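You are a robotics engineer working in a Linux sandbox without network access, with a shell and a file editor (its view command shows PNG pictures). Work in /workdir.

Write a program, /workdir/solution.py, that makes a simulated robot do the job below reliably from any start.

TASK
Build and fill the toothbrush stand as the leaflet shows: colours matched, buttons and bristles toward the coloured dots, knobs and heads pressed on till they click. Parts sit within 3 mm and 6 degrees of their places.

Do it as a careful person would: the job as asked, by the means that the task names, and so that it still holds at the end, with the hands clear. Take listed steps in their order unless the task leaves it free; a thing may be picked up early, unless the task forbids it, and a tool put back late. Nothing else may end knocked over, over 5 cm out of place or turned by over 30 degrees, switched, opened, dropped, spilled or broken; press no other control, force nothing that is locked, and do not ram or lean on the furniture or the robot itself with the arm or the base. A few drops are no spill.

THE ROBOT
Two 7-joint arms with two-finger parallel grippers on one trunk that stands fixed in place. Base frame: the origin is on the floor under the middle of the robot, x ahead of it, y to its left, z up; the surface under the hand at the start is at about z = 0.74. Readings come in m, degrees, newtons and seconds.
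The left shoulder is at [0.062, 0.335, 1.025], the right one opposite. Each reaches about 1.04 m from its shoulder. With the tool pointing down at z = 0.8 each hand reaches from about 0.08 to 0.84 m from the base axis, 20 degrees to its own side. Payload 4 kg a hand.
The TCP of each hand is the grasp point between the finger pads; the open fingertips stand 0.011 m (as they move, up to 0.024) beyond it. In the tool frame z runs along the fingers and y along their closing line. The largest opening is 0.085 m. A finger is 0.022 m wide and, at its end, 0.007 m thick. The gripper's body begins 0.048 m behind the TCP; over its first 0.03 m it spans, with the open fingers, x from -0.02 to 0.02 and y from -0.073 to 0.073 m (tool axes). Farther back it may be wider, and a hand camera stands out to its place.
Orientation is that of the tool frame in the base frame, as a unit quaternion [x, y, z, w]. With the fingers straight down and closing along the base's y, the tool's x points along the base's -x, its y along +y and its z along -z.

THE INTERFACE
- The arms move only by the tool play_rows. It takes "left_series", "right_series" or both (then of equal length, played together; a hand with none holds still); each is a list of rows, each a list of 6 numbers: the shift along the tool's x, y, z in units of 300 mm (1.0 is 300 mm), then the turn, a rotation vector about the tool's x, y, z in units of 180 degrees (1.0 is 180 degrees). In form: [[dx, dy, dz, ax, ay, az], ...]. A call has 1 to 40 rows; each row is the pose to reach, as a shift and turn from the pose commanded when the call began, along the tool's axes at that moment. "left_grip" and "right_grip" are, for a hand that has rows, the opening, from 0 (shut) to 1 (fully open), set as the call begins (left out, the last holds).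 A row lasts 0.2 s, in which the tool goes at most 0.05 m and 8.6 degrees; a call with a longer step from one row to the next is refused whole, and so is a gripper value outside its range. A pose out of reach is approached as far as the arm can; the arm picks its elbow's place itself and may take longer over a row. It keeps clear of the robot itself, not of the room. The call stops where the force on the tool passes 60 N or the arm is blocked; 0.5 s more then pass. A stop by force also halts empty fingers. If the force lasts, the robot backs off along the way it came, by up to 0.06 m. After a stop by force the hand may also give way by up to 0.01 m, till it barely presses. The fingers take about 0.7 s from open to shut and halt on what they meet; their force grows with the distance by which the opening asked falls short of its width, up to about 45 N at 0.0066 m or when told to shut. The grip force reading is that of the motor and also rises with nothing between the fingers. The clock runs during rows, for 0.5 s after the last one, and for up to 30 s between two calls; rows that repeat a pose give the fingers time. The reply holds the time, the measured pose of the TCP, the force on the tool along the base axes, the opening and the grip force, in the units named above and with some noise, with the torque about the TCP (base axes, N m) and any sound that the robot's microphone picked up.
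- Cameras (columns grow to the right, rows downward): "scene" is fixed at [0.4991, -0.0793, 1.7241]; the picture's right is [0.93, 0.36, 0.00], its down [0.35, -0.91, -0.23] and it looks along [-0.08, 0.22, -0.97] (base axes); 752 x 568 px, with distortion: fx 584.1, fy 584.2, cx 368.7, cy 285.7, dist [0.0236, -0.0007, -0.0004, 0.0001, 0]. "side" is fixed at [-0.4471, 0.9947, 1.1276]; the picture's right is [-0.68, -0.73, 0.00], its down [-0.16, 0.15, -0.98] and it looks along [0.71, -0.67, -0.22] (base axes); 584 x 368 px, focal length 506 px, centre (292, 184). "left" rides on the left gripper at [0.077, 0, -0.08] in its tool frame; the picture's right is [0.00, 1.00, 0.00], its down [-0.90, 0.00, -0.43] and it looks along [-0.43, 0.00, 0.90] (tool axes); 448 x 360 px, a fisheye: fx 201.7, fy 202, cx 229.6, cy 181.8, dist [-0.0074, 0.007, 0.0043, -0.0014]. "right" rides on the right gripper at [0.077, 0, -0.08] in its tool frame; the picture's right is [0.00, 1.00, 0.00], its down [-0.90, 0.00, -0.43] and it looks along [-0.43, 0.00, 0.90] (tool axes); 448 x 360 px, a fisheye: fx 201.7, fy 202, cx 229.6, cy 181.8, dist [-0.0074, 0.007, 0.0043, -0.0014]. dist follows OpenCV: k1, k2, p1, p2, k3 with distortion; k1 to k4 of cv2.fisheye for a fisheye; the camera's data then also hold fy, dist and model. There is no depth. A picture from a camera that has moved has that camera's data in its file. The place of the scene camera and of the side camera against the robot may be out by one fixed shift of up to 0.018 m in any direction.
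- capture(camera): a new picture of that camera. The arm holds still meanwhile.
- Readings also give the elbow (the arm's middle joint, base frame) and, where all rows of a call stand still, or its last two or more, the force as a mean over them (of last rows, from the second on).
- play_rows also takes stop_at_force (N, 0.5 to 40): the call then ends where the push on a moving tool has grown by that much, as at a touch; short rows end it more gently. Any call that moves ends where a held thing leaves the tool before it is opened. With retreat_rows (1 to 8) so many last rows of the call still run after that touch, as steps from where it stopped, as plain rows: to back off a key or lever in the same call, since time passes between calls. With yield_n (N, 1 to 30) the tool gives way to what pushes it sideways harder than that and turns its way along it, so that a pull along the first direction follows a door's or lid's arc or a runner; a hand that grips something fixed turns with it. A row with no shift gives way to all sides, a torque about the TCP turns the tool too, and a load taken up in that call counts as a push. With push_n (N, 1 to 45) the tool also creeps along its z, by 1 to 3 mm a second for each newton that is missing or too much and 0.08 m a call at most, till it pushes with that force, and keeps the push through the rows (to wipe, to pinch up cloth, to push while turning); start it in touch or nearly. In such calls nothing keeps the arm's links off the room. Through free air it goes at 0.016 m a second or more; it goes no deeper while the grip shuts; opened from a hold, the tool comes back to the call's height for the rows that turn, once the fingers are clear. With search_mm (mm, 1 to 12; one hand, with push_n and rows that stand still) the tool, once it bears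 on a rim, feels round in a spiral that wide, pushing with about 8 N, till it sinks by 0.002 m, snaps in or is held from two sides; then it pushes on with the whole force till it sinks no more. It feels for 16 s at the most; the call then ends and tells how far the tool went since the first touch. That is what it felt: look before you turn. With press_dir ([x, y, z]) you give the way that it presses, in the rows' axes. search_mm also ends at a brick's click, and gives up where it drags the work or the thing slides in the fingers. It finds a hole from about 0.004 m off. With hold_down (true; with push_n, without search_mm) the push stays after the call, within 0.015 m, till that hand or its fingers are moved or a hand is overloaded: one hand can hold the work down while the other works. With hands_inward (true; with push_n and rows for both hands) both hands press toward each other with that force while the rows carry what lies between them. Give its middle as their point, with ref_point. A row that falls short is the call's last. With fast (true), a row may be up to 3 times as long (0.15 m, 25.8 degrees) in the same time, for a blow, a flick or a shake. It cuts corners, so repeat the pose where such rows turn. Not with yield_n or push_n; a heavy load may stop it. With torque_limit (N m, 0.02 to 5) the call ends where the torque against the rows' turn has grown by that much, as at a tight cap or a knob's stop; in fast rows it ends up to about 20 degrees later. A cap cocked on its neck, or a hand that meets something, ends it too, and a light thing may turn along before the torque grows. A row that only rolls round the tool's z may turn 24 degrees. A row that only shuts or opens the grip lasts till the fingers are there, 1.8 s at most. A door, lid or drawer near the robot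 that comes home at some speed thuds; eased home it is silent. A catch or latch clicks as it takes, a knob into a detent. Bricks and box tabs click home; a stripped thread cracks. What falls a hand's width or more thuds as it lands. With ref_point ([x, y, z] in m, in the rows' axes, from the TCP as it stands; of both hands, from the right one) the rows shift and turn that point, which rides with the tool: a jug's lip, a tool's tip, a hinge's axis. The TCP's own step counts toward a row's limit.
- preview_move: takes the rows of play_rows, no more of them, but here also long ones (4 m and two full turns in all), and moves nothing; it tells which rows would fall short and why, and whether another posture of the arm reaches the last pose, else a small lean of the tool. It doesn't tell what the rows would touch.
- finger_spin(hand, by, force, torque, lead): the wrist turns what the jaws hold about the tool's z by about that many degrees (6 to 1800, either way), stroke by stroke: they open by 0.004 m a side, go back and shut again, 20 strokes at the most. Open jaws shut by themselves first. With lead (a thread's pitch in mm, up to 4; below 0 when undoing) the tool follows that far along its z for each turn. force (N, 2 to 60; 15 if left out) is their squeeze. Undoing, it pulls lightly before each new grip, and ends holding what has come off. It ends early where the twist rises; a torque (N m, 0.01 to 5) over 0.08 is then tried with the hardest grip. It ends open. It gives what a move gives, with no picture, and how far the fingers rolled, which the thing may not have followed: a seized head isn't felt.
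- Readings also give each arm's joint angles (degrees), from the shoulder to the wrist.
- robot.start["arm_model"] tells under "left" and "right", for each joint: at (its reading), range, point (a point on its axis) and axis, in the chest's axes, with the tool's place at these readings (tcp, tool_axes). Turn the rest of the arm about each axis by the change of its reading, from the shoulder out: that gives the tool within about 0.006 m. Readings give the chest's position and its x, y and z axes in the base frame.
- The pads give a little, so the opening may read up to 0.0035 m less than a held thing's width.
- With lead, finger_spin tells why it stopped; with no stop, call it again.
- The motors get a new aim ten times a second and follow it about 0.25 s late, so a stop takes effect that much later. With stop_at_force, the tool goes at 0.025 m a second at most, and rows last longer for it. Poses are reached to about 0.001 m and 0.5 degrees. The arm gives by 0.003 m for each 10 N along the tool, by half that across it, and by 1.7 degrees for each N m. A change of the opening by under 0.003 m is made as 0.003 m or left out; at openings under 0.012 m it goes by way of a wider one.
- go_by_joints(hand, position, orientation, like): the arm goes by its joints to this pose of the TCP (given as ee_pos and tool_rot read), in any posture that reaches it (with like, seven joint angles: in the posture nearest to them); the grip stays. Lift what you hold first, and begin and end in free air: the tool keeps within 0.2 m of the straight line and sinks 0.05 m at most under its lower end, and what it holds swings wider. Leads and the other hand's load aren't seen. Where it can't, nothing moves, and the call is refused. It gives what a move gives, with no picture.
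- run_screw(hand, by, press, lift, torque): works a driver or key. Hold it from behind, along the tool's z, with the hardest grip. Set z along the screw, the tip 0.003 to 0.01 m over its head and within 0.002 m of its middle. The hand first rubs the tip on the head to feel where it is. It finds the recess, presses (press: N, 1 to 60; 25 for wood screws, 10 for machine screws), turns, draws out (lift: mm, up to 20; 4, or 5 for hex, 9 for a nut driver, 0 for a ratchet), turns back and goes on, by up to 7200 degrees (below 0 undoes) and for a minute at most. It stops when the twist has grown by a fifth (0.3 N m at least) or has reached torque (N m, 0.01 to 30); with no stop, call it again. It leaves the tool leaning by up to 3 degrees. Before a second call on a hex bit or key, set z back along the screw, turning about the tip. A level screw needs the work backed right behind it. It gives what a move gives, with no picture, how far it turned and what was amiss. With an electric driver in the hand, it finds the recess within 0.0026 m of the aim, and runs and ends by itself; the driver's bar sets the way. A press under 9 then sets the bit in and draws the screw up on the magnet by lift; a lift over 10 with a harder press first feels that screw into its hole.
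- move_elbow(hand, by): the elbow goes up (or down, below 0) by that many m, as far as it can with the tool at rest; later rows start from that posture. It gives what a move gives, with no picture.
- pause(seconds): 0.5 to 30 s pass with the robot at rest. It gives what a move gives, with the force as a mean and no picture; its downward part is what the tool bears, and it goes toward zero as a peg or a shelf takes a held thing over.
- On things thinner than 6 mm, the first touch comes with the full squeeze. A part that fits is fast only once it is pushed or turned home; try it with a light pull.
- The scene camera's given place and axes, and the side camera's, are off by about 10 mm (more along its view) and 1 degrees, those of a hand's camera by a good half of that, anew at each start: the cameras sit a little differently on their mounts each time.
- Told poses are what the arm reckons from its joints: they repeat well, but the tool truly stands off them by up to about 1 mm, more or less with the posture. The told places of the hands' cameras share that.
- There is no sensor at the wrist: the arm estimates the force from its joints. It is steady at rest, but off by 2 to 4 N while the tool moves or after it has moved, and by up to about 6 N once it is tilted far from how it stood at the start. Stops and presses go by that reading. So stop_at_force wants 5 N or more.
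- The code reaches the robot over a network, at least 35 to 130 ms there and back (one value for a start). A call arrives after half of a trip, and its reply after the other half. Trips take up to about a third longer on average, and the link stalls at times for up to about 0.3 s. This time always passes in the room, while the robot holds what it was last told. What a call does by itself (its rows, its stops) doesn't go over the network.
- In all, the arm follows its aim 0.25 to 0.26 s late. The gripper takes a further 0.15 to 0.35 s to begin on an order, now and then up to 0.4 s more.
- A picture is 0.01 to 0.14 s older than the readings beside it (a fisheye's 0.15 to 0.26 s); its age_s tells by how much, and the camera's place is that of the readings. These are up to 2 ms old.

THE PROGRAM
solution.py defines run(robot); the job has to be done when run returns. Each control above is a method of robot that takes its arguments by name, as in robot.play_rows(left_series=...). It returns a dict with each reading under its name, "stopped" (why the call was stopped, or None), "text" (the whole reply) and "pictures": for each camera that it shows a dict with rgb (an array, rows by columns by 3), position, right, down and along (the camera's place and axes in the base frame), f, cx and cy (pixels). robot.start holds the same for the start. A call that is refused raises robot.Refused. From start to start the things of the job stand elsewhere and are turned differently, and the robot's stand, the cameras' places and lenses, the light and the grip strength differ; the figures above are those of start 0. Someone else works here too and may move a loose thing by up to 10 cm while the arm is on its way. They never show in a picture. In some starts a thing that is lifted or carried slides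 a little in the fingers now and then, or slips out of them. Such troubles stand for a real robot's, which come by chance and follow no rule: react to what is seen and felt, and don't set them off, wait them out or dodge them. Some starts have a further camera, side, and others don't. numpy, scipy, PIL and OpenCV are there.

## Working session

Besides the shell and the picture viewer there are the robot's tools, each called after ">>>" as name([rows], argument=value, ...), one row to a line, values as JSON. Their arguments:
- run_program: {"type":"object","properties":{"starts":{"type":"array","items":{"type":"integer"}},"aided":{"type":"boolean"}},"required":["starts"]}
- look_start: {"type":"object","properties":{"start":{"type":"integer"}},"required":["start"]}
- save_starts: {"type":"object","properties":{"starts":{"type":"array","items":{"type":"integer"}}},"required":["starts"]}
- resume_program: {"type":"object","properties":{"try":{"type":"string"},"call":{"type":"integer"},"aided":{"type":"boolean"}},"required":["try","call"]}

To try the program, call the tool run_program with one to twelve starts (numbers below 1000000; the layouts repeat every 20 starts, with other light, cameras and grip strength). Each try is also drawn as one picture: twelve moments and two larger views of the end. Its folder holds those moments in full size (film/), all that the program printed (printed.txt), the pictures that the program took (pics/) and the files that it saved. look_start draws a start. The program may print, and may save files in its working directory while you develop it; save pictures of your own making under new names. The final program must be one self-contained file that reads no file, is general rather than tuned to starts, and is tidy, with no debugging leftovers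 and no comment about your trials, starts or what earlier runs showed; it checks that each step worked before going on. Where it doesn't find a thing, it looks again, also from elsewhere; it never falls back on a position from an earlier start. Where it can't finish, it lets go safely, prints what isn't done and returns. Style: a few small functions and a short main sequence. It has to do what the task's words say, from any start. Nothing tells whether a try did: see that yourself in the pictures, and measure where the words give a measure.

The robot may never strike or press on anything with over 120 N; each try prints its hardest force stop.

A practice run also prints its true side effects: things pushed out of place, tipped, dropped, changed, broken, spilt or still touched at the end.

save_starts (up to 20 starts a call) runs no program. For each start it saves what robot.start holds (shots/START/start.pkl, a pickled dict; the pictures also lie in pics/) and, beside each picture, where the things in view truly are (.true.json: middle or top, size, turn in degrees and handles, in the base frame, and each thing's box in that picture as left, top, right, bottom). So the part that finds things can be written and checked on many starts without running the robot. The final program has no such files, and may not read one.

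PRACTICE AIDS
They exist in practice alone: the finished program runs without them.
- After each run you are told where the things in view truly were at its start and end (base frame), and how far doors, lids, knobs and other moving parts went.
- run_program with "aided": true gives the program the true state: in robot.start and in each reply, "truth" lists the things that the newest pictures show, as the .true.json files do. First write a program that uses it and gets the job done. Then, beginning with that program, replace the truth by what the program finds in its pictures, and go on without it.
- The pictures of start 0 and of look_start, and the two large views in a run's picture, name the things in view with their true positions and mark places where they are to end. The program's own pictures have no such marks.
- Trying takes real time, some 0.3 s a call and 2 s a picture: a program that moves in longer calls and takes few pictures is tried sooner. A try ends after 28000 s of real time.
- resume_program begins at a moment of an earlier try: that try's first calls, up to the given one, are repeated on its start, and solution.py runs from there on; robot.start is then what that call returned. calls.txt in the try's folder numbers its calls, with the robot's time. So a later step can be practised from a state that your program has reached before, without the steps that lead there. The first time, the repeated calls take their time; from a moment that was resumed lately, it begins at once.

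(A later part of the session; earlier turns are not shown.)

```bash
cd /workdir && cat src/d_parts.py src/e_arm.py
```

```text
# ------------------------------------------------------------------ the parts
# Each in its own frame, in mm: origin in the middle of its foot, z up, its face toward -x.
#
# steps: its bulk as (radius, height) pairs. rest, rack: the heights of its foot and of its rack at the start.
# pinch, depth: the pads take it at that height, so far beyond the TCP. width: between the pads.
# grips: the hand's yaws that suit it. period: the turn after which it is as good as before.
# seat: the height of its foot over the base's top. lead: how far above the seat it first meets the stand.
# slack: so near to its seat it is surely on its way in.

Kind = namedtuple("Kind", "steps rest rack pinch depth width grips period seat lead slack")
ANY = range(-180, 180, 15)
KINDS = {
    "cup": Kind([(19, 22)], 0, 0, 17.5, 19, 38, ANY, 15, -10, 10, 5),
    "post": Kind([(14, 82), (6, 104)], 4, 14, 67, 9, 22, (-180, -90, 0, 90), 90, -10, 10, 5),
    "rail": Kind([(147, 10)], 0, 0, 7, 19, 44, (-90, 90), 180, 72, 22, 5),
    "knob": Kind([(13, 21)], 0, 0, 13, 18, 26, ANY, 15, 82, 12, 7),
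    "handle": Kind([(13, 118), (11, 133), (8, 141), (2, 158)], 4, 34, 106, 16, 26, range(-40, 41, 10), 360, -5.5, 88, 5),
    "head": Kind([(10, 75)], 9, 8, 68, 4, 13.5, (0, 180), 360, 134.5, 18, 11),
    "beaker": Kind([(28, 72)], 0, 0, 70, 8, 55, ANY, 15, -10, 10, 5),
    "timer": Kind([(15, 80)], 0, 0, 74, -4, 30, ANY, 15, -10, 10, 5),
    "tube": Kind([(20, 110)], 0, 0, 105, -7, 35, (0, 180), 360, -10, 10, 5),
}
TIGHT_GRIPS = {"handle": (-150, -120, -90, -65, 65, 90, 120, 150, 180), "head": (-90, 90)}  # for lack of room
LEANS, FALLEN_LEANS = range(-40, 41, 8), (-158, -135, -115, -95, -85, -65, -45, 45, 65, 85, 95, 115, 135, 158, 180)
FINGERTIPS = np.array([[-11, 0, 23], [11, 0, 23]]) * MM

# The cones that it is made of, the main one first: a colour (None for its own), and the radius and height at each end.
PROFILES = {
    "cup": [(None, 18.3, 0, 19, 22)],
    "post": [("wood", 12, 12, 12, 82), ("wood", 6, 84, 6, 104)],
    "knob": [("white", 13, 0, 13, 19)],
    "handle": [(None, 12.7, 14, 11.7, 132), (None, 12.4, 0, 12.4, 7), ("white", 10.6, 132, 8, 140), ("white", 2.2, 145, 2.2, 157)],
    "head": [(None, 7, 0, 3.3, 50), ("white", 6.5, 60, 6.5, 73)],
    "beaker": [("white", 24.9, 0, 27.5, 72)],
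    "timer": [("yellow", 14.8, 0, 14.8, 12), ("yellow", 14.8, 68, 14.8, 80)],
    "tube": [("teal", 13.6, 0, 13.6, 19), ("white", 17, 65, 20.3, 110)],
}


class Part:
    def __init__(self, name, colour=None):
        self.name, self.colour, self.kind = name, colour, KINDS[name]
        self.length, self.opening = self.kind.steps[-1][1], (self.kind.width + (12 if self.kind.rack else 18)) * MM
        self.pose = self.site = self.hold = None  # hold: its pose in the frame of the hand that has it
        self.placed, self.loose, self.tried = False, name in ("knob", "head"), []

    def __str__(self):
        return f"{self.colour} {self.name}" if self.colour else self.name

    def grip(self, yaw=0, lean=0):
        """The hand's pose in its frame; leaning past a right angle, it takes the foot. A head is thicker toward its bristles."""
        height = self.kind.pinch if abs(lean) < 90 else self.length - self.kind.pinch
        middle = np.array([-2.8 * (self.name == "head" and yaw % 180 == 90), 0, height]) * MM
        return hand_pose([*middle, yaw, lean, 0]) @ upright([0, 0, -self.kind.depth * MM])

    def bulk(self, pose=None):
        """Points on its upper surface and round its foot."""
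        pose = self.pose if pose is None else pose
        if self.name == "rail":
            return apply(pose, grid([0, 0, 10], (22, 145), 10) * MM)
        steps = [(self.kind.steps[0][0], 0), *self.kind.steps]
        return posed(np.vstack([ring(r * share, h, count=int(4 + r * share)) for r, h in steps for share in (0.4, 1)]), pose)[0]

    def probes(self):
        colour = self.colour
        return {
            "cup": rod_probes(colour, 14, 24, 3, 19) + end_probes(colour, 14, 24, 22) + end_probes(colour, -14, -24, 0),
            "post": rod_probes("wood", 5, 18, 62, 78) + rod_probes("wood", 0, 13, 100) + end_probes("wood", 0, 12, 102),
            "rail": ([("wood", (16 * side, y, 10), (30 * side, y, 10)) for y in (-135, -52, 52, 135) for side in (-1, 1)]
                     + [("wood", (x, 139 * side, 10), (x, 153 * side, 10)) for x in (-12, 12) for side in (-1, 1)]
                     + [("wood", (0, y + 26 * np.sign(y), 10), (0, y, 10)) for y in STATIONS]),
            "knob": disc_probes("white", 8, 19, 18),
            "handle": (rod_probes(colour, 7, 18, 45, 65, 85, 105) + rod_probes("white", 5, 14, 137)
                       + [(colour, (-12, y, 124), (0, y, 140)) for y in (-3, 3)]),
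            "head": rod_probes(colour, 1, 10, 5, 14, 24) + end_probes(colour, -2, -11, 0) + rod_probes("white", 2, 14, 70),
            "beaker": disc_probes("white", 26, 32, 72, 10) + disc_probes("white", 26, 20, 72, 10),
            "timer": disc_probes("yellow", 10, 21, 80) + end_probes("yellow", -10, -20, 2),
            "tube": (rod_probes("teal", 8, 19, 8, 30) + end_probes("teal", -9, -19, 1) + rod_probes("white", 0, 27, 70, 95)
                     + [("red", (-13, y, 18), (-9, y, 60)) for y in (-4, 4)]),
        }[self.name]

    def likeness(self, view, poses):
        """How well the picture shows its colours at each of these poses."""
        return contrast(view, self.probes(), poses, self.name != "rail")[0]

    def body(self, eye):
        """The outline that does not depend on the way it faces."""
        return np.vstack({
            "cup": lambda: [ring(19, 22), ring(15.6, 22), arc(eye, 18.3, 0)],
            "post": lambda: [ring(4.6, 104, count=12), flanks(eye, (6, 88), (6, 102))],
            "rail": lambda: [ring(14, 10, (0, y), count=16) for y in STATIONS] + [rectangle(22, 145, 10, 10)],
            "knob": lambda: [arc(eye, 13, 0), arc(eye, -11.3, 19, 10), flanks(eye, (13.2, 0), (13.2, 15))],
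            "handle": lambda: [flanks(eye, (12.4, 40), (12.5, 80), (12.75, 105), (10.6, 132)), arc(eye, 10.6, 132),
                               arc(eye, -8, 140), flanks(eye, (2.2, 145), (2.2, 157)), arc(eye, -2.2, 157.3, 3)],
            "head": lambda: [flanks(eye, (6.8, 2), (6, 20), (3.4, 45)), arc(eye, 6.8, 0)],
            "beaker": lambda: [ring(27.5, 72), ring(24.3, 72), arc(eye, 24.9, 0), flanks(eye, (24.9, 0), (27, 60))],
            "timer": lambda: [ring(14.8, 80), arc(eye, 14.8, 68), arc(eye, 14.8, 12.5), arc(eye, 14.8, 0)],
            "tube": lambda: [arc(eye, 13.6, 0, 14), arc(eye, 13.6, 19), flanks(eye, (13.6, 0), (13.6, 16))],
        }[self.name]())

    def marks(self, eye):
        """The rest of the outline, as far as it is seen from eye: what tells the way it faces, and a held foot."""
        far = -np.sign(eye[0])
        rows = [np.empty((0, 6))]
        if self.name == "post":
            rows += [rectangle(10.5, 10.5, 82, 4)]
            for side in (upright(yaw=yaw) for yaw in range(0, 360, 90)):
                if apply(inv(side), eye)[0] > 14:
                    edges = [line((10.5, y, 12), (10.5, y, 82), 5) for y in (-10.5, 10.5)]
                    edges += [line((10.5, y - 1, 12), (10.5, y + 1, 12), 2) for y in (-8.7, 8.7)]
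                    edges += [line((7, -6, 0), (7, 6, 0), 6)] * (self.hold is not None)
                    rows += [np.vstack(edges) @ np.kron(np.eye(2), side[:3, :3].T)]
        if self.name == "handle" and abs(wrap(bearing(eye) - 180)) < 65:
            rows += [badge(-12.4, 113.5, 5.2, count=12)]
        if self.name == "handle" and self.hold is not None:
            rows += [arc(eye, 12.4, 6.5), arc(eye, 12.4, 13.8), flanks(eye, (12.3, 16), (12.4, 40))]
        if self.name == "head":
            rows += [badge(-11.3, 66.3, 6.5, 90 * -far, 150, 5), badge(4.3, 66.3, 6.5, 90 * far, 150, 5)]
            lean = unit(eye[1:] - [0, 66.3]) @ [[0, 6.5], [-6.5, 0]]
            rows += [line((-11.3, y, 66.3 + z), (4.3, y, 66.3 + z), 5) for y, z in (lean, -lean)]
        if self.name == "tube":
            rows += [line((1.4 * far, -22, 113), (1.4 * far, 22, 113), 12)]
            rows += [line((0, 20.3 * side, 104), (0, 18.5 * side, 78), 4) for side in (-1, 1)]
        return np.vstack(rows)

    def outline(self, eye):
        return np.vstack([self.body(eye), self.marks(eye)])

    def stance(self, tilt, heading=0):
        """Its pose when it rests with that tilt on a level surface, with the middle of its main cone over the origin."""
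        _, radius, low, _, high = PROFILES[self.name][0]
        height = {0: (low + high) / 2, 90: radius, 180: self.length - (low + high) / 2}[tilt]
        return rigid(height * MM * UP, Rotation.from_euler("ZY", [heading, tilt], degrees=True)) @ upright(-(low + high) / 2 * MM * UP)

    def ground(self, pose):
        """The height of what it rests on."""
        return pose[2, 3] - (self.stance(tilt_of(pose))[2, 3] if tilt_of(pose) else 0)

    def hands(self, pose, fallen):
        """By yaw and lean, the poses of a hand that holds it there with its jaws level and its fingertips off the ground."""
        yaws, leans = (ANY, FALLEN_LEANS) if fallen else ((*self.kind.grips, *TIGHT_GRIPS.get(self.name, ())), LEANS)
        hands = {(yaw, lean): pose @ self.grip(yaw, lean) for yaw in yaws for lean in leans}
        return {angles: raised(hand, max(0, self.ground(pose) + 0.002 - apply(hand, FINGERTIPS)[:, 2].min()))
                for angles, hand in hands.items() if hand[2, 2] < -0.66 and abs(hand[2, 1]) < 0.12}

    def fallen_probes(self, tilt):
        probes = []
        for colour, r0, h0, r1, h1 in PROFILES[self.name]:
            colour = colour or self.colour
            if tilt == 180:
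                return disc_probes(colour, 0.7 * r0, r0 + 6, 0) + disc_probes(colour, 9, 0, 0) * (self.name == "knob")
            for radius, height in np.linspace((r0, h0 + 3), (r1, h1 - 3), 2 + (h1 - h0) // 30):
                probes += rod_probes(colour, max(radius - 3, radius / 2), radius + 4, height)
            probes += [(colour, (0, 0, h0 + 4), (0, 0, h0 - 4 - r0 / 2)), (colour, (0, 0, h1 - 4), (0, 0, h1 + 4 + r1 / 2))]
        return probes

    def fallen_outline(self, eye):
        rows = []
        for _, r0, h0, r1, h1 in PROFILES[self.name]:
            if eye[2] < -np.hypot(*eye[:2]):
                return np.vstack([ring(r0, h0), arc(eye, r1, h1)] + [ring(6, 0)] * (self.name == "knob"))
            rows += [arc(eye, r0, h0, 5), arc(eye, r1, h1, 5), flanks(eye, *np.linspace((r0, h0), (r1, h1), 2 + (h1 - h0) // 30))]
        return np.vstack(rows)


def face(views, part, pose):
    """The pose turned to where the part's marks best fit the pictures."""
    turns = [pose @ upright(yaw=yaw) for yaw in range(0, part.kind.period, 4)]
    if part.name == "handle":
        button = [(part.colour, plain, (-12.4, 0, 113.5)) for plain in ((-11.2, 0, 125), (-12.5, 0, 94))]
        signs = [sum(contrast(view, button, turned[None])[0][0] - 0.2 for view in views
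                     if abs(wrap(bearing(spot_of(pose) - view.eye) - yaw_of(turned))) < 60) for turned in turns]
        merits = sum(np.roll(signs, k) * (1 - abs(k) / 10) for k in range(-5, 6))
    else:
        merits = [sum(agreement(view, part.marks(apply(inv(turned), view.eye) / MM), turned[None])[0] for view in views)
                  for turned in turns]
    pose = turns[np.argmax(merits)]
    if part.name == "tube":
        view = max(views, key=lambda v: abs(unit(apply(inv(pose), v.eye))[0]) / norm(v.eye - spot_of(pose)))
        if (apply(inv(pose), view.eye)[0] < 0) != shows_label(view, pose):
            pose = pose @ upright(yaw=180)
    return pose


def shows_label(view, pose):
    """Whether the side of the tube that is toward the camera bears print."""
    side = np.sign(apply(inv(pose), view.eye)[0])
    patch = np.array([[(side * (110 - h) / 6, y, h) for y in range(-9, 10)] for h in range(64, 92, 2)]) * MM
    light = sample(view.rgb[..., 0], view.project(apply(pose, patch))).mean(1)
    return np.ptp(light - np.linspace(light[0], light[-1], len(light))) > 0.12 * light.max()


def standing(views, part, spots, believed=None, rise=0.1):
    """Where the part may stand at these spots, or about rise mm higher or lower, as (merit, pose) pairs."""
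    stances = [STANDING]
    if part.name == "rail":
        spots = spots[rate(views, disc_probes("wood", 6, 45, 10), spots) > 0.15]
        stances = [upright(yaw=yaw) for yaw in range(-90, 90, 3)]
    for guess in best_poses(views, part.probes(), spots, stances, part.name != "rail") + ([] if believed is None else [believed]):
        scores = [part.likeness(view, guess[None])[0] for view in views]
        best = [views[k] for k in np.argsort(scores)[-3:]]
        pose, support = fit_pose(best, part.body, guess, (3, 3, rise, 0.05, 0.05, 3 if part.name == "rail" else 0.01))
        for _ in range(2 * (part.name in ("post", "handle", "head", "tube"))):
            pose, support = fit_pose(best, part.outline, face(best, part, pose), (2, 2, rise, 0.05, 0.05, 5))
        if support > 0.55 and max(scores) > 0.1:
            yield support + 0.5 * np.mean(np.sort(scores)[-3:]) - 10 * abs(pose[2, 3] - guess[2, 3]), pose


def fallen_guesses(views, part, spots):
    """Rough poses in which the part may lie or stand upside down at these spots."""
    if part.name in PROFILES:
        colour, radius = PROFILES[part.name][0][:2]
        spots = spots[rate(views, disc_probes(colour or part.colour, 0, radius + 12, radius), spots) > 0.2]
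        choices = [(90, range(start, start + 90, 5)) for start in range(0, 360, 90)]
        for tilt, headings in choices + [(180, [0])] * (part.name in ("cup", "knob")):
            yield from best_poses(views, part.fallen_probes(tilt), spots, [part.stance(tilt, heading) for heading in headings])


def fallen(views, part, guesses):
    """Those of the guesses that the pictures bear out, as (merit, pose) pairs; in doubt a part is taken to stand."""
    for guess in guesses:
        middle = upright(apply(guess, part.length / 2 * MM * UP))
        pose, support = fit_pose(views, part.fallen_outline, guess, (3, 3, 1, 0.05, 0.05, 4), middle)
        score = rate(views, part.fallen_probes(tilt_of(guess)), np.zeros((1, 3)), pose)[0]
        if support > 0.5 and score > 0.35:
            yield support + 0.5 * score - 10 * abs(pose[2, 3] - guess[2, 3]) - 0.05, pose


def likeliest(*choices):
    return max(itertools.chain(*choices), key=lambda choice: choice[0], default=(0, None))[1]


# ------------------------------------------------------------------ the arms
# An aim is the TCP's place and its yaw, lean and roll from pointing straight down.

DOWN = Rotation.from_quat([0, 1, 0, 0])
PARK_JOINTS = [-12.5, 2, 0, 94.5, 0, 83.5, 122.5]
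JOINT_GIVE = np.array([1.13e-3, 1.13e-3, 1.13e-3, 1.7e-3, 0, 0, 0])  # rad for each N m
UPPER_ARM, FOREARM, WRIST_BEND = 0.421, 0.315, 115
SPANS = (0.245, 0.728)  # from the shoulder to the wrist
ERROR_MOST = np.array([0.008, 0.008, 0.008, 1, 1, 1])
LOOSE_TOP, HIGH = TABLE + 0.115, TABLE + 0.32


def hand_pose(aim):
    return rigid(aim[:3], Rotation.from_euler("ZYX", aim[3:], degrees=True) * DOWN)


def wrist_of(hand):
    return spot_of(hand) - 0.309 * hand[:3, 2]


def headroom(spots, tops, hang, reach=0.1):
    """For each spot the TCP's height at which the hand, and what hangs from it, clear everything."""
    away = np.maximum(norm(spots[:, None, :2] - tops[:, :2], axis=2) - reach, 0)
    return np.maximum((tops[:, 2] - 2 * away).max(1), LOOSE_TOP) + 0.015 + hang


def clearance(hand, opening, points):
    """The least distance between the hand's bulk and the points."""
    x0, x1, _, y1, z0, z1 = hand_boxes(opening).T
    x, y, z = apply(inv(hand), points).T[..., None] / MM
    outside = np.maximum([np.maximum(x0 - x, x - x1), abs(y) - y1, np.maximum(z0 - z, z - z1)], 0)
    return norm(outside, axis=0).min(initial=100) * MM


class Arm:
    def __init__(self, robot, side):
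        self.robot, self.side, self.sign = robot, side, 1 if side == "left" else -1
        self.shoulder = np.array([0.06, 0.33 * self.sign, 1.025])
        self.home = np.array([0.38, 0.4 * self.sign, 1.1, 70 * self.sign, 0, 0])
        self.reply, self.aim, self.calls = robot.start, self.home, 0
        self.aim = self.aim_for(self.pose())
        self.mount, self.gains, self.clicked, self.border = np.zeros(6), None, False, np.inf

    def reading(self, name):
        return self.reply[f"{self.side}_{name}"]

    def pose(self):
        return rigid(self.reading("ee_pos"), Rotation.from_quat(self.reading("tool_rot")))

    def holds(self):
        return self.reading("width") > 0.006 and self.reading("grasp_force") > 4

    def aim_for(self, hand):
        """The aim for a pose, with the yaw that lies within the wrist's range."""
        angles = (Rotation.from_matrix(hand[:3, :3]) * DOWN).as_euler("ZYX", degrees=True)
        middle = 0.9 * (bearing(wrist_of(hand) - self.shoulder) + 180 * self.sign) + 0.1 * self.aim[3]
        return np.r_[spot_of(hand), middle + wrap(angles[0] - middle), angles[1:]]

    def leeway(self, hand):
        """About how far the hand can go from this pose: toward the shoulder, away from it and to the arm's own side."""
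        wrist = wrist_of(hand) - self.shoulder
        span = norm(wrist)
        slope = np.arcsin(wrist[2] / span) - np.arccos(np.clip((span ** 2 + FOREARM ** 2 - UPPER_ARM ** 2) / (2 * span * FOREARM), -1, 1))
        bend = np.degrees(np.arccos((np.cos(slope) * unit(wrist * [1, 1, 0]) + np.sin(slope) * UP) @ hand[:3, 2]))
        return min(span - SPANS[0], 0.003 * (bend - 10)), min(SPANS[1] - span, 0.003 * (WRIST_BEND - bend)), self.border - self.sign * wrist_of(hand)[1]

    def within_reach(self, aim):
        """The aim, shifted and turned as far as it takes for the arm to get there with ease."""
        aim = np.array(aim, float)
        for _ in range(3):
            away = (wrist_of(hand_pose(aim)) - self.shoulder)[:2]
            outward, inward, across = np.maximum(0.015 - np.array(self.leeway(hand_pose(aim))), 0)
            aim[:2] += unit(away) * (outward - inward) - [0, self.sign * across]
            aim[3] = np.clip(aim[3], *(bearing(away) + 180 * self.sign + np.array([-165, 165])))
        return aim

    def error(self):
        error = self.aim_for(self.pose()) - self.aim
        return np.r_[error[:3], wrap(error[3:])]

    def order(self, control, **arguments):
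        try:
            return getattr(self.robot, control)(**arguments)
        except self.robot.Refused as refusal:
            raise Trouble(f"{control} is refused: {refusal}") from refusal

    def play(self, waypoints, opening=None, **options):
        """Go through the waypoints. Rows count from the commanded pose, so its estimate is kept up to date."""
        aims = []
        for a, b in zip([self.aim, *waypoints], waypoints):
            count = int(max(norm(b[:3] - a[:3]) / 0.04, norm(b[3:] - a[3:]) / 7.5)) + 1
            aims += list(np.linspace(a, b, count + 1)[1:])
        if opening is not None:
            options[f"{self.side}_grip"] = min(1.0, opening / 0.085)
        for chunk in chunks(aims, 22):
            steps = [inv(hand_pose(self.aim)) @ hand_pose(aim) for aim in chunk]
            rows = [[*spot_of(step) / 0.3, *Rotation.from_matrix(step[:3, :3]).as_rotvec() / np.pi] for step in steps]
            self.reply, self.aim = self.order("play_rows", **{f"{self.side}_series": rows}, **options), chunk[-1]
            self.clicked |= "snap" in self.reply["text"]
            if self.reply["stopped"] or "out of reach" in self.reply["text"]:
                self.aim, self.calls = self.aim + self.error(), 1
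                if "left the tool" in self.reply["text"] and opening is None:
                    raise Trouble("it slipped out of the fingers")
                return
            if not options:
                self.calls += 1
                self.aim = self.aim + max(0.15, 1 / self.calls) * np.clip(self.error(), -ERROR_MOST, ERROR_MOST)

    def go(self, *waypoints):
        """Move through free air."""
        self.play(waypoints)
        if self.reply["stopped"] or norm(spot_of(self.pose()) - waypoints[-1][:3]) > 0.008:
            raise Trouble(f"the {self.side} hand did not arrive: {self.reply['stopped'] or 'out of reach'}")

    def travel(self, hand, tops, hang=0.026, reach=0.1):
        """Go up, over everything on the way, and down to the pose; the way bends to stay within reach."""
        start, end = self.aim, self.aim_for(hand)
        reach += np.interp(max(abs(start[4]), abs(end[4])), [25, 45], [0, 0.07])
        path = np.linspace(start, end, int(max(norm(end[:2] - start[:2]) / 0.035, abs(end[3] - start[3]) / 30)) + 2)
        for _ in range(5):
            path = np.array([path[0], *map(self.within_reach, path[1:-1]), path[-1]])
            heights = np.maximum(headroom(path, tops, hang, reach), path[:, 2])
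            path[:, 2] = np.minimum(np.maximum.accumulate(heights), np.maximum.accumulate(heights[::-1])[::-1])
        self.go(*path, end)

    def rise(self, height):
        self.play([np.r_[self.aim[:2], max(self.aim[2], height), self.aim[3:]]])

    def feel(self, hand, step=0.005):
        """Go slowly toward the pose until something is touched; returns by how much the hand stays above it."""
        end = self.aim_for(hand)
        self.play(np.linspace(self.aim, end, int(norm(end[:3] - self.aim[:3]) / step) + 2)[1:], stop_at_force=7)
        return self.pose()[2, 3] - hand[2, 3]

    def grip(self, opening):
        self.play([self.aim], opening)

    def give(self):
        """How the TCP shifts and turns for each newton that pushes it up."""
        model = self.robot.start["arm_model"][self.side]
        frame, axes, points = np.eye(4), [], []
        for axis, point, angle in zip(model["axis"], model["point"], np.subtract(self.reading("joint angles"), model["at"])):
            axes.append(frame[:3, :3] @ axis)
            points.append(apply(frame, np.array(point)))
            frame = frame @ nudged(np.eye(4), np.r_[0, 0, 0, np.multiply(axis, angle)], upright(point))
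        jacobian = np.hstack([np.cross(axes, apply(frame, np.array(model["tcp"])) - points), axes]).T
        give = (jacobian * JOINT_GIVE) @ jacobian[2] + [0, 0, 0.3e-3, 0, 0, 0]
        return np.r_[give[:3], np.degrees(give[3:])]

    def press(self, most):
        """Press straight down, harder and harder, until something clicks. The aim leans against the arm's give."""
        start, give = self.pose(), self.give()
        for force in [*range(10, most + 1, 5), 0]:
            if force == 0 or not self.clicked:
                hand = raised(start, self.pose()[2, 3] - start[2, 3])
                self.play([self.aim_for(nudged(hand, -give * force, upright(spot_of(hand))))], stop_at_force=40)

    def park(self):
        """Rise, go to the arm's own side and straighten its posture."""
        self.rise(HIGH)
        orientation = Rotation.from_matrix(hand_pose(self.home)[:3, :3]).as_quat()
        self.reply = self.order("go_by_joints", hand=self.side, position=list(self.home[:3]),
                                orientation=list(orientation), like=PARK_JOINTS)
        self.aim, self.calls = self.home, 3

    def look(self):
        self.reply = self.robot.pause(seconds=0.5)
        picture = self.robot.capture(camera=self.side)["pictures"][self.side]
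        if self.gains is None:
            self.gains = white_balance(picture)
        return View(picture, self.mount, self.gains, self.pose(), self.reading("width"))

    def look_from(self, x, y, z, yaw=0, lean=0):
        """Take a picture from there; the yaw counts toward the arm's own side and grows if the wrist needs it."""
        least = self.sign * bearing([x, y] - self.shoulder[:2]) + 20
        self.play([np.array([x, y, z, self.sign * max(yaw, least), lean, 0])])
        return self.look()

    def strain(self, hand, opening, points, height):
        """How awkward a pose and the rise from it to that height are; infinite where they cannot be done."""
        others = self.sign * hand[1, 3] + 0.24, self.sign * wrist_of(hand)[1] + 0.3, wrist_of(hand)[0] - 0.1  # arm and trunk
        room = min(*self.leeway(hand), *self.leeway(raised(hand, height - hand[2, 3])), *others)
        gap = clearance(hand, opening, points) if room > 0 else 0
        if gap < 0.001:
            return np.inf
        twist = abs(wrap(yaw_of(hand) + 180 - bearing(wrist_of(hand) - self.shoulder)))
        least = np.interp(hand[2, 2], [-0.85, -0.7], [20, 80])
        return 0.02 / min(room + 0.003, 0.08) + 0.02 / min(gap, 0.02) + max(0, least - twist) / 5
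```

```bash
cd /workdir && cat src/f_bench.py
```

```text
# ------------------------------------------------------------------ the bench

# Places to look from: the first on the table, the others from the base and toward the arm's own side.
FIRST_LOOKS = ((0.45, 0.05), (0.4, 0.22), (0.56, 0.22))
CLOSE_LOOKS = ((0.01, 0, 0.96, 0, -5), (0.05, -0.06, 0.875, 0, -10), (0.04, 0.06, 0.875, 15, 0),
               (0.03, 0.05, 0.875, 70, 0), (-0.01, 0.03, 0.875, 130, 0), (0.02, 0, 0.875, 10, -25), (0, 0, 1.06, 0, -10))
WIDE_LOOKS = ((0.1, 0.1, 1.08, 0, -10), (-0.05, 0.2, 1.08, 0, 0), (-0.05, 0.38, 1.08, 0, 0), (0.11, 0.35, 1.08, 0, -5))
OTHER_LOOKS = ((-0.1, 0.03, 1.06, 90, 0), (-0.08, 0.3, 1.06, 120, 0), (0.1, 0.48, 1.06, 90, 0), (0.12, 0.2, 1.08, 70, 0))
SEARCH_ORDER = ("handle", "head", "rail", "post", "cup", "beaker", "timer", "tube", "knob")

WORK_AREA = (0.3, 0.62)  # half its depth and half its width, round the base
SIGHT = np.linspace([0.077, 0, -0.08], [0.02, 0, -0.007], 10)  # from the camera toward the pads

Plan = namedtuple("Plan", "arm yaw lean grip turn")


class Bench:
    """What is known of the things on the table, and the arms that work there."""

    def __init__(self, robot):
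        self.arms = [Arm(robot, side) for side in ("left", "right")]
        self.parts = [Part(name, colour) for name in KINDS for colour in
                      (COLOURS if name in ("cup", "handle", "head") else [None] * (2 if name in ("post", "knob") else 1))]
        self.active, self.base, self.stations = self.arms[0], None, None
        self.leaflet, self.racks = [], []

    def named(self, name):
        return [part for part in self.parts if part.name == name]

    def call(self, arm):
        """Make room for this arm, or straighten its posture where its elbow has swung aside."""
        if self.active is not arm or abs(arm.reading("joint angles")[2]) > 45:
            self.active.park()
        self.active = arm

    def tops(self, but=None, racks=True):
        """Points on all that stands on the table."""
        parts = [part.bulk() for part in self.parts if part is not but and part.pose is not None]
        return np.vstack([apply(self.base, BASE_TOP), *self.leaflet, *parts, *self.racks * racks])

    def hover(self, arm, hand):
        """Stand safely above a pose."""
        tops, aim = self.tops(), arm.aim_for(hand)
        aim[2] = headroom(aim[None], tops, 0.03)[0]
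        arm.travel(hand_pose(arm.within_reach(aim)), tops)

    def tour(self, arm, looks):
        self.call(arm)
        arm.rise(HIGH)
        arm.grip(0.085)
        x, y, _ = spot_of(self.base)
        return [arm.look_from(x + dx, y + arm.sign * dy, *rest) for dx, dy, *rest in looks]

    def find_base(self, arm):
        """Find the base by its dots; returns its rough pose."""
        self.call(arm)
        arm.rise(HIGH)
        for x, y in FIRST_LOOKS:
            base = base_in(arm.look_from(x, arm.sign * y, 1.08, 0, -5), [x, arm.sign * y])
            if base is not None:
                return base
        raise Trouble("the base is not found")

    def measure_base(self, arm):
        """Measure the base from close by, and with it this arm's camera."""
        for _ in range(3):
            self.base = self.find_base(arm)
            views = self.tour(arm, CLOSE_LOOKS)
            measured = calibrate(views, self.base)
            if measured is not None:
                arm.mount, self.base = measured
                arm.border = arm.sign * self.base[1, 3] + WORK_AREA[1]
                self.stations = read_stations(views, self.base)
                return
        raise Trouble("the base does not match its pictures")

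    def follow_base(self, view, held=(), guess=None):
        """Measure anew where the stand is; returns whether the picture shows it there."""
        placed = [part for part in self.parts if part.placed]
        marks = BASE_MARKS[view.shows(view.project(posed(BASE_MARKS, self.base)[0]), [*held, *(p.bulk() for p in placed)]) > 0]
        for rail in (part for part in placed if part.name == "rail"):
            points, tangents = posed(rail.body(None), inv(self.base) @ rail.pose)
            marks = np.vstack([marks, np.hstack([points / MM, tangents])])
        base, support = fit_pose([view], lambda eye: marks, self.base if guess is None else guess,
                                 (1.5, 1.5, 0.1, 0.02, 0.02, 0.3), reaches=(4, 2, 1.5))
        if support > 0.45:
            for part in placed:
                part.pose = base @ inv(self.base) @ part.pose
            self.base = base
        return support > 0.45

    def free_spots(self, part, middle, half, racks=False):
        """Where the part may be on the free table round a spot; in its rack too, unless racks count as in the way."""
        spots = grid([*middle[:2], self.base[2, 3] - BASE_HEIGHT + part.kind.rest * MM * (not racks)], half, 0.004)
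        room = cKDTree(self.tops(part, racks)[:, :2]).query(spots[:, :2])[0]
        return spots[room > np.clip(0.7 * part.kind.steps[0][0], 8, 14) * MM]

    def search(self, part, views, middle, half):
        """Look round a spot for a lost part. It may stand or lie on the table or the base, or stand on any other wood."""
        def nearby(*groups):
            spots = np.vstack([group + shift for group in groups for shift in grid([0, 0, 0], 0.0025, 0.005)])
            return spots[(abs(spots[:, :2] - middle[:2]) < half).all(1)]

        others = [other for other in self.parts if other is not part and other.pose is not None]
        for view in views:
            view.free = view.free_of([other.bulk() for other in others if other.name != "rail"])
        top, rails = apply(self.base, BASE_TOP), [other.bulk() for other in others if other.name == "rail"]
        stands = np.vstack([self.free_spots(part, middle, half), nearby(top, *self.racks, *rails, *(spot_of(self.goal(p)) for p in self.parts))])
        lies = np.vstack([self.free_spots(part, middle, half, True), *[nearby(top)] * (part.name != "post")])
        return likeliest(standing(views, part, stands, rise=4), fallen(views, part, fallen_guesses(views, part, lies)))

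    def look_round(self, part, spot):
        """Look for a lost part from three sides of a spot."""
        arm = max(self.arms, key=lambda arm: arm.sign * spot[1] + 0.2 * (arm is self.active))
        self.call(arm)
        arm.rise(HIGH)
        arm.grip(0.085)
        views = []
        for yaw in bearing(spot - arm.shoulder) + arm.sign * np.array([70, 180, 290]):
            x, y, _ = apply(upright(spot, yaw), np.array([-0.11, 0, 0]))
            arm.travel(hand_pose(arm.within_reach([x, y, HIGH, yaw, 0, 0])), self.tops())
            views.append(arm.look())
        self.call(arm)
        part.pose = self.search(part, views, spot, 0.13)

    def seek(self, part):
        """Look over the whole table for a lost part, and then closely at what may be it."""
        for looks in (WIDE_LOOKS, OTHER_LOOKS):
            for arm in sorted(self.arms, key=lambda arm: arm is not self.active):
                guess = self.search(part, self.tour(arm, looks), spot_of(self.base) + [0.06, 0, 0], WORK_AREA)
                if guess is not None:
                    self.look_round(part, spot_of(guess))
                if part.pose is not None:
                    return
        raise Trouble("it is not found")

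    def survey(self):
        """Find the base, the leaflet and the parts, and give each part its site."""
        for arm in self.arms:
            arm.park()
        views = []
        for arm in self.arms:
            self.measure_base(arm)
            views += self.tour(arm, WIDE_LOOKS)
        leaflet = find_leaflet(views, self.base)
        if leaflet is not None:
            sheet = [on_leaflet(share, y) for share in np.linspace(0, 1, 21) for y in range(-210, 211, 12)]
            self.leaflet = [apply(leaflet, np.array(sheet) * MM)]
        for part in sorted(self.parts, key=lambda part: SEARCH_ORDER.index(part.name)):
            part.pose = likeliest(standing(views, part, self.free_spots(part, spot_of(self.base) + [0.06, 0, 0], WORK_AREA)))
        found = [part for part in self.parts if part.pose is not None]
        self.racks = [grid(spot_of(part.pose) + (part.kind.rack - part.kind.rest) * MM * UP, 0.024, 0.01) for part in found if part.kind.rack]
        for part in self.parts:
            part.site = (BACK_X, self.stations.get(part.colour, 0))
            if part.name in FRONT_POCKETS:
                part.site = (FRONT_X, FRONT_POCKETS[part.name][0])
        for name in ("post", "knob"):
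            pair = sorted(self.named(name), key=lambda part: 0 if part.pose is None else -part.pose[1, 3])
            for part, y in zip(pair, POST_SITES):
                part.site = (BACK_X, y)

    def goal(self, part):
        return self.base @ upright(np.array([*part.site, part.kind.seat]) * MM)

    def strains(self, part, pose, hands, opening, watch=False):
        """For each arm and each of these hands, how awkward it is to be at the part in that pose and, if asked, to watch it."""
        tops, ground, middle = self.tops(part), part.ground(pose), apply(pose, part.kind.pinch * MM * UP)
        height = headroom(middle[None], tops, (part.kind.pinch + part.kind.depth) * MM if opening else 0.03)[0]
        away = norm(tops[:, :2] - middle[:2], axis=1)
        near = tops[(away > 0.008) & (away < 0.17 + np.maximum(tops[:, 2] - middle[2], 0))]
        columns = np.vstack([near - drop * UP for drop in np.arange(0, 0.25, 0.012)])
        columns = columns[columns[:, 2] > max(ground + 0.012 if ground > TABLE + 0.006 else TABLE, middle[2] - 0.04)]
        screen = cKDTree(columns)
        return {(arm, *angles): arm.strain(hand, opening, columns, height)
                + 2 * (watch and screen.query(apply(hand, SIGHT))[0].min() < 0.012)
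                for arm in self.arms for angles, hand in hands.items()}

    def plan(self, part, source, spare=None):
        """The easiest way for one hand to take the part to its place, or to a spare one; or None. New ways come first."""
        fallen, goal = tilt_of(source) > 0, self.goal(part) if spare is None else spare
        if fallen and spare is None:
            return None
        hands, ends = part.hands(source, fallen), part.hands(goal, fallen)
        picks, puts = self.strains(part, source, hands, part.opening, True), self.strains(part, goal, ends, part.opening)
        plans = [(cost + puts[arm, end, lean] + (not fallen) * ((lean / 22) ** 2 + 6 * (yaw not in part.kind.grips))
                  + abs(wrap(end - yaw)) / 900 + 0.2 * (arm is not self.active)
                  + sum(1 / (1 + abs(wrap(yaw - old.yaw)) / 40 + abs(lean - old.lean) / 12) for old in part.tried if old.arm is arm),
                  Plan(arm, yaw, lean, inv(source) @ hands[yaw, lean], end - yaw))
                 for (arm, yaw, lean), cost in picks.items() for end, same in ends
                 if same == lean and (fallen or (end - yaw) % part.kind.period == 0) and cost + puts[arm, end, lean] < np.inf]
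        return min(plans, key=lambda plan: plan[0], default=(0, None))[1]

    def spare_place(self, part):
        """A free place on the table from which the part gets on, more upright if it has fallen and can be turned; or None."""
        spots = grid([0.44, 0, self.base[2, 3] - BASE_HEIGHT], (0.12, 0.44), 0.04)
        others, tilt = cKDTree(self.tops(part)[:, :2]), tilt_of(part.pose)
        spots = spots[peaks(spots, others.query(spots[:, :2])[0], 8, 0.1)]
        for tilt, spot in itertools.product(sorted({max(tilt - 90, 0), tilt}), spots):
            heading = 180 + 50 * np.sign(spot[1])
            place = upright(spot) @ part.stance(tilt, heading) if tilt else upright(spot)
            onward = upright(spot) @ part.stance(tilt - 90, heading) if tilt else None
            if (others.query(part.bulk(place)[:, :2])[0].min() > 0.035 and norm(spot - spot_of(part.pose)) > 0.03
                    and self.plan(part, part.pose, place) and self.plan(part, place, onward)):
                return place
        return None

    def free_pushes(self, part):
        """The pushes that bring the part farther from everything else and no nearer to the table's edges, the best first."""
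        def gaps(push):
            return others.query((part.bulk() + push)[:, :2])[0]

        def outside(push):
            return norm(np.maximum(abs(part.bulk().mean(0) + push - [0.51, 0, 0])[:2] - (0.2, 0.5), 0))

        others, lying = cKDTree(self.tops(part)[:, :2]), tilt_of(part.pose) == 90
        ways = [upright(yaw=bearing(part.pose[:3, 2]) + yaw)[:3, 0] for yaw in range(0, 360, 90 if lying else 30)]
        pushes = [length * way for way in ways for length in (0.03, 0.06, 0.1, 0.15)]
        pushes = [push for push in pushes if gaps(push).min() > gaps(0).min() + 0.005 and outside(push) <= outside(0)
                  and all((gaps(share * push) < 0.006).sum() <= (gaps(0) < 0.006).sum() + 2 for share in np.linspace(0, 1, 8))]
        return sorted(pushes, key=lambda push: 0.1 * norm(push) - min(gaps(push).min(), 0.06))

    def way_out(self, part):
        """The arm, the hand's pose and the push by which shut fingertips bring the part into the open; or None."""
        tops, bulk = self.tops(part), part.bulk()
        for push, gap in itertools.product(self.free_pushes(part)[:8], (0.016, 0.008)):
            tip = bulk.mean(0) - unit(push) * (np.ptp(bulk @ unit(push)) / 2 + gap)
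            tip[2] = tops[norm(tops[:, :2] - tip[:2], axis=1) < 0.013, 2].max(initial=part.ground(part.pose)) + 0.003
            hands = {(yaw, lean): hand_pose([*tip + 2e-4 * abs(lean) * UP, yaw, lean, 0]) @ upright(-0.024 * UP)
                     for yaw in ANY[::2] for lean in LEANS[1::2] if tip[2] < bulk[:, 2].max() - 0.003}
            starts = self.strains(part, part.pose, hands, 0)
            ends = self.strains(part, upright(push) @ part.pose, {key: upright(push) @ hand for key, hand in hands.items()}, 0)
            costs = {key: starts[key] + ends[key] + (key[2] / 22) ** 2 for key in starts}
            if min(costs.values(), default=np.inf) < np.inf:
                arm, yaw, lean = min(costs, key=costs.get)
                return arm, hands[yaw, lean], push
        return None
```

```bash
cd /workdir && cat src/g_job.py
```

```text
# ------------------------------------------------------------------ the job

PECKS = np.vstack([np.zeros((2, 3)), ring(1, 0, count=6)[:, :3], ring(2, 0, count=8)[:, :3]])


def relocate(bench, part, arm):
    """Find the part anew from where the hand is: where it was, then nearby, then from other sides."""
    view, spot = arm.look(), spot_of(part.pose)
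    if tilt_of(part.pose):
        part.pose = likeliest(fallen([view], part, [part.pose]))
    else:
        part.pose = likeliest(standing([view], part, grid(spot, 0.008, 0.002), part.pose))
        if part.pose is None:
            part.pose = likeliest(standing([view], part, bench.free_spots(part, spot, 0.14)))
    if part.pose is None:
        bench.look_round(part, spot)


def same_place(part, pose):
    change = inv(pose) @ part.pose
    return norm(spot_of(change)) < 0.012 and abs(wrap(yaw_of(change), part.kind.period)) < 15


def approach(bench, part, spare=None):
    """Bring a hand over the part, until a new picture confirms where it is; returns the plan."""
    before = None
    for _ in range(9):
        if part.pose is None:
            bench.seek(part)
        plan = bench.plan(part, part.pose, spare)
        if plan is None:
            raise Blocked("no hand can take it to its place")
        confirmed = before is not None and plan.arm is bench.active and same_place(part, before)
        if not confirmed:
            bench.call(plan.arm)
        try:
            bench.hover(plan.arm, part.pose @ plan.grip)
        except Trouble:
            part.tried.append(plan)
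            raise
        plan.arm.grip(part.opening)
        if confirmed:
            return plan
        before = part.pose
        relocate(bench, part, plan.arm)
    raise Trouble("it is not where the pictures showed it")


def descend(bench, arm, hand):
    """Go straight down to a pose from above it."""
    arm.travel(raised(hand, arm.aim[2] - hand[2, 3]), bench.tops(), 0.02)
    if arm.feel(hand) > 0.003 and arm.feel(hand) > 0.003:
        raise Trouble("something is in the fingers' way")


def take(bench, part, plan):
    """Go down, see that the part is between the fingers and grip it."""
    arm = plan.arm
    descend(bench, arm, part.pose @ plan.grip)
    outline, least, slack = (part.fallen_outline, 0.25, 0.009) if tilt_of(part.pose) else (part.outline, 0.4, 0.003)
    pose, support = fit_pose([arm.look()], outline, part.pose, (1.5, 1.5, 0.1, 0.05, 0.05, 1), upright(spot_of(part.pose)))
    if support < least:
        raise Trouble("it is not between the fingers")
    arm.grip(0.03 if part.name == "tube" and abs(plan.lean) < 90 else 0)
    if not arm.holds() or abs(arm.reading("width") - part.kind.width * MM) > slack:
        raise Trouble("the fingers missed it")
    part.pose, part.hold, arm.clicked = pose, inv(arm.pose()) @ pose, False
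    part.hold[1, 3] = inv(plan.grip)[1, 3]


def seen_in_hand(view, part):
    """The part's pose in the hand's frame, as the picture shows it; it may have slid or tilted between the pads."""
    def colour(poses):
        return (0.5 * (part.colour is not None) + (part.name == "tube")) * part.likeness(view, poses)

    hold, pose = part.hold, view.hand @ part.hold
    pivot = view.hand @ rigid([0, 0, part.kind.depth * MM], Rotation.from_euler("y", np.arctan2(*-hold[[0, 2], 2])))
    tilts = np.arange(-15, 16, 1.5)
    rolls = tilts if part.name == "head" else [0]
    slides = np.array(list(itertools.product(np.arange(-3, 4, 1.5), [0], np.arange(-3, 22, 1.5), rolls, tilts, [0])))
    poses = np.tile(np.eye(4), (len(slides), 1, 1))
    poses[:, :3, :3], poses[:, :3, 3] = Rotation.from_rotvec(slides[:, 3:], degrees=True).as_matrix(), slides[:, :3] * MM
    poses = pivot @ poses @ inv(pivot) @ pose
    outline, doubts = part.outline(apply(inv(pose), view.eye) / MM), 0.01 * norm(slides * [3, 1, 1, 1, 1, 1], axis=1)
    merits = np.concatenate([agreement(view, outline, chunk) + colour(chunk) for chunk in chunks(poses)]) - 0.5 * doubts
    # Each fit has a start, a share of the spread and a doubt that its merit has to outweigh.
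    starts = [(pose, 0.25, 0), (pose, 1, 0.02)] + [(poses[k], 1, 0.12 + doubts[k]) for k in peaks(slides, merits, 4, 3)]
    spread = np.array([1, 0.5, 1.5, 1 if part.name == "head" else 0.2, 1, 4 if part.name == "handle" else 0.2])
    fits = [(*fit_pose([view], part.outline, start, share * spread, pivot), doubt) for start, share, doubt in starts]
    pose, support, _ = max(fits, key=lambda fit: fit[1] + colour(fit[0][None]) - fit[2])
    return inv(view.hand) @ pose if support > 0.4 else hold


def carry(bench, part, arm, pose):
    """Bring the held part to a little above a pose and see how it then sits in the hand; returns the picture."""
    arm.travel(raised(pose @ inv(part.hold), (part.kind.lead + 42) * MM), bench.tops(part), norm(spot_of(part.hold)),
               max(0.1, (part.kind.steps[0][0] + 15) * MM))
    view = arm.look()
    if not arm.holds():
        raise Trouble("it slipped out of the fingers")
    part.hold = seen_in_hand(view, part)
    return view


def insert(arm, part, pose, tight=False):
    """Lower the held part to a pose; where it is caught, lift it and try a little aside. Returns whether it got there."""
    hand, gap = pose @ inv(part.hold), (part.kind.lead + 3) * MM
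    for offset in PECKS:
        aside = upright(offset * MM) @ hand
        arm.go(arm.aim_for(raised(aside, gap + 0.004)))
        reached = arm.feel(raised(aside, -0.004), 0.0025) < 0.001
        if tight and reached:
            return False
        if tight:
            arm.press(20)
        gap = arm.pose()[2, 3] - hand[2, 3]
        if gap < part.kind.slack * MM or arm.clicked:
            return True
    return False


def set_down(bench, part, arm, pose):
    """Stand the held part at a pose on the table or in its rack."""
    carry(bench, part, arm, pose)
    insert(arm, part, pose)
    arm.grip(part.opening)
    part.pose = pose


@contextmanager
def holding(bench, part, plan):
    """Take the part; where what is then done with it fails, it is set back or, if it has fallen, looked for."""
    arm = plan.arm
    part.tried.append(plan)
    take(bench, part, plan)
    try:
        yield
    except Trouble:
        if arm.holds():
            set_down(bench, part, arm, part.pose)
        else:
            part.pose = part.hold = None
            bench.look_round(part, arm.aim[:3])
        raise
    finally:
        part.hold = None


def push_clear(bench, part):
    """Push the part into the open with the shut fingertips, where there is a way, and look for it again."""
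    arm, hand, push = bench.way_out(part) or (None, None, 0)
    if arm is not None:
        bench.call(arm)
        bench.hover(arm, hand)
        arm.grip(0)
        descend(bench, arm, hand)
        arm.feel(upright(push) @ hand_pose(arm.aim))
    bench.look_round(part, part.bulk().mean(0) + push)


def make_way(bench, part):
    """Set the part, or else a neighbour that keeps the hands from it, down on a free place; failing that, push it clear."""
    near = [other for other in bench.parts if other.pose is not None and not other.placed
            and norm(spot_of(other.pose) - spot_of(part.pose)) < 0.15 and (other is part or not other.kind.rack)]
    for other in sorted(near, key=lambda other: (other is not part, -other.kind.pinch)):
        place = bench.spare_place(other)
        if place is not None:
            plan, fallen = approach(bench, other, place), tilt_of(other.pose)
            with holding(bench, other, plan):
                set_down(bench, other, plan.arm, place @ upright(yaw=plan.turn))
            if fallen:
                bench.look_round(other, spot_of(place))
            return
    push_clear(bench, part)


def seen_goal(bench, part, view):
    """The part's place; that of a post or a head is on the socket or the shaft as the picture shows it."""
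    goal = bench.goal(part)
    if part.name == "post":
        pose, support = fit_pose([view], lambda eye: rectangle(8.35, 8.35, 10), goal, (1.5, 1.5, 0.02, 0.02, 0.02, 0.02))
        goal = pose if support > 0.6 else goal
    if part.name == "head":
        handle = next(other for other in bench.named("handle") if other.colour == part.colour)
        pose, support = fit_pose([view], handle.body, handle.pose, (0.3, 0.3, 0.1, 1, 1, 0.1))
        goal[:2, 3] = apply(pose if support > 0.4 else handle.pose, 0.15 * UP)[:2]
    return goal


def put(bench, part, plan):
    """Carry the held part to its place and put it in."""
    arm, turn = plan.arm, upright(yaw=plan.turn)
    for _ in range(3):
        view = carry(bench, part, arm, bench.goal(part) @ turn)
        if not bench.follow_base(view, [part.bulk(view.hand @ part.hold)]):
            bench.follow_base(arm.look(), guess=bench.find_base(arm))
            continue
        goal = seen_goal(bench, part, view) @ turn
        if insert(arm, part, goal, part.loose):
            part.pose = goal
            return
    raise Trouble("it does not go in")


def click(part, plan):
    """Press a part home from above with the shut fingertips."""
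    arm, hand = plan.arm, part.pose @ plan.grip
    arm.grip(part.opening)
    arm.rise(arm.aim[2] + 0.045 - part.kind.depth * MM)
    arm.go(arm.aim_for(raised(hand, 0.05 - part.kind.depth * MM)))
    arm.grip(0)
    arm.feel(hand, 0.0025)
    arm.press(55)


def inspect(bench, part, arm):
    """Let go of the part and measure how it stands, a handle from the front; it and its head may lean about its foot."""
    arm.grip(part.opening)
    bench.hover(arm, part.pose @ upright([-0.03, 0, 0]) @ part.grip() if part.name == "handle" else hand_pose(arm.aim))
    view = arm.look()
    bench.follow_base(view, [part.bulk()])
    faced = face([view], part, part.pose) if part.name == "handle" else part.pose
    if abs(wrap(yaw_of(faced) - yaw_of(part.pose))) > 10:
        part.pose = faced
    spread = (0.5, 0.5, 0.1, 1, 1, 4) if part.name in ("handle", "head") else (2, 2, 0.1, 0.05, 0.05, 4 if part.kind.period > 15 else 0.01)
    foot = raised(part.pose, -0.14 * (part.name == "head"))
    part.pose, support = fit_pose([view], part.outline, part.pose, spread, foot)
    if support < 0.52:
        raise Trouble("it is not seen in its place")


def sits(bench, part):
    """Whether the part is where the leaflet has it; its first tries have to be the more exact."""
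    off = inv(bench.goal(part)) @ part.pose
    turn = abs(wrap(yaw_of(off), part.kind.period)) * (part.kind.period > 15)
    return not part.loose and norm(spot_of(off)[:2]) < 0.003 and abs(off[2, 3]) < 0.004 and turn < min(3 + 0.7 * len(part.tried), 5)


def move(bench, part, plan):
    """Take the part and put it in its place."""
    arm = plan.arm
    with holding(bench, part, plan):
        put(bench, part, plan)
    if part.loose and not arm.clicked:
        click(part, plan)
    part.loose &= not arm.clicked
    part.placed = arm.clicked


def let_go(arm, part):
    """Open the hand and withdraw it; what it still holds is first lowered until it stands."""
    if arm.holds():
        hand = hand_pose(arm.aim)
        arm.feel(raised(hand, TABLE + (part.kind.pinch + part.kind.depth - 10) * MM - hand[2, 3]))
    arm.grip(max(part.opening, arm.reading("width") + 0.012))
    arm.park()


def install(bench, part):
    """Bring a part to its place, starting afresh where a step fails."""
    for _ in range(12):
        try:
            try:
                plan = approach(bench, part)
            except Blocked:
                make_way(bench, part)
                continue
            if not sits(bench, part):
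                move(bench, part, plan)
            inspect(bench, part, plan.arm)
            part.placed |= sits(bench, part)
        except Trouble as trouble:
            print(f"{part}: {trouble}")
            let_go(bench.active, part)
        if part.placed:
            return
    raise Trouble(f"the {part} does not get to its place")


def run(robot):
    bench = Bench(robot)
    try:
        bench.survey()
        for part in bench.parts:
            install(bench, part)
    except Trouble as trouble:
        print(f"Stopped: {trouble}. Not done: {', '.join(str(part) for part in bench.parts if not part.placed)}")
    bench.active.rise(HIGH)
```

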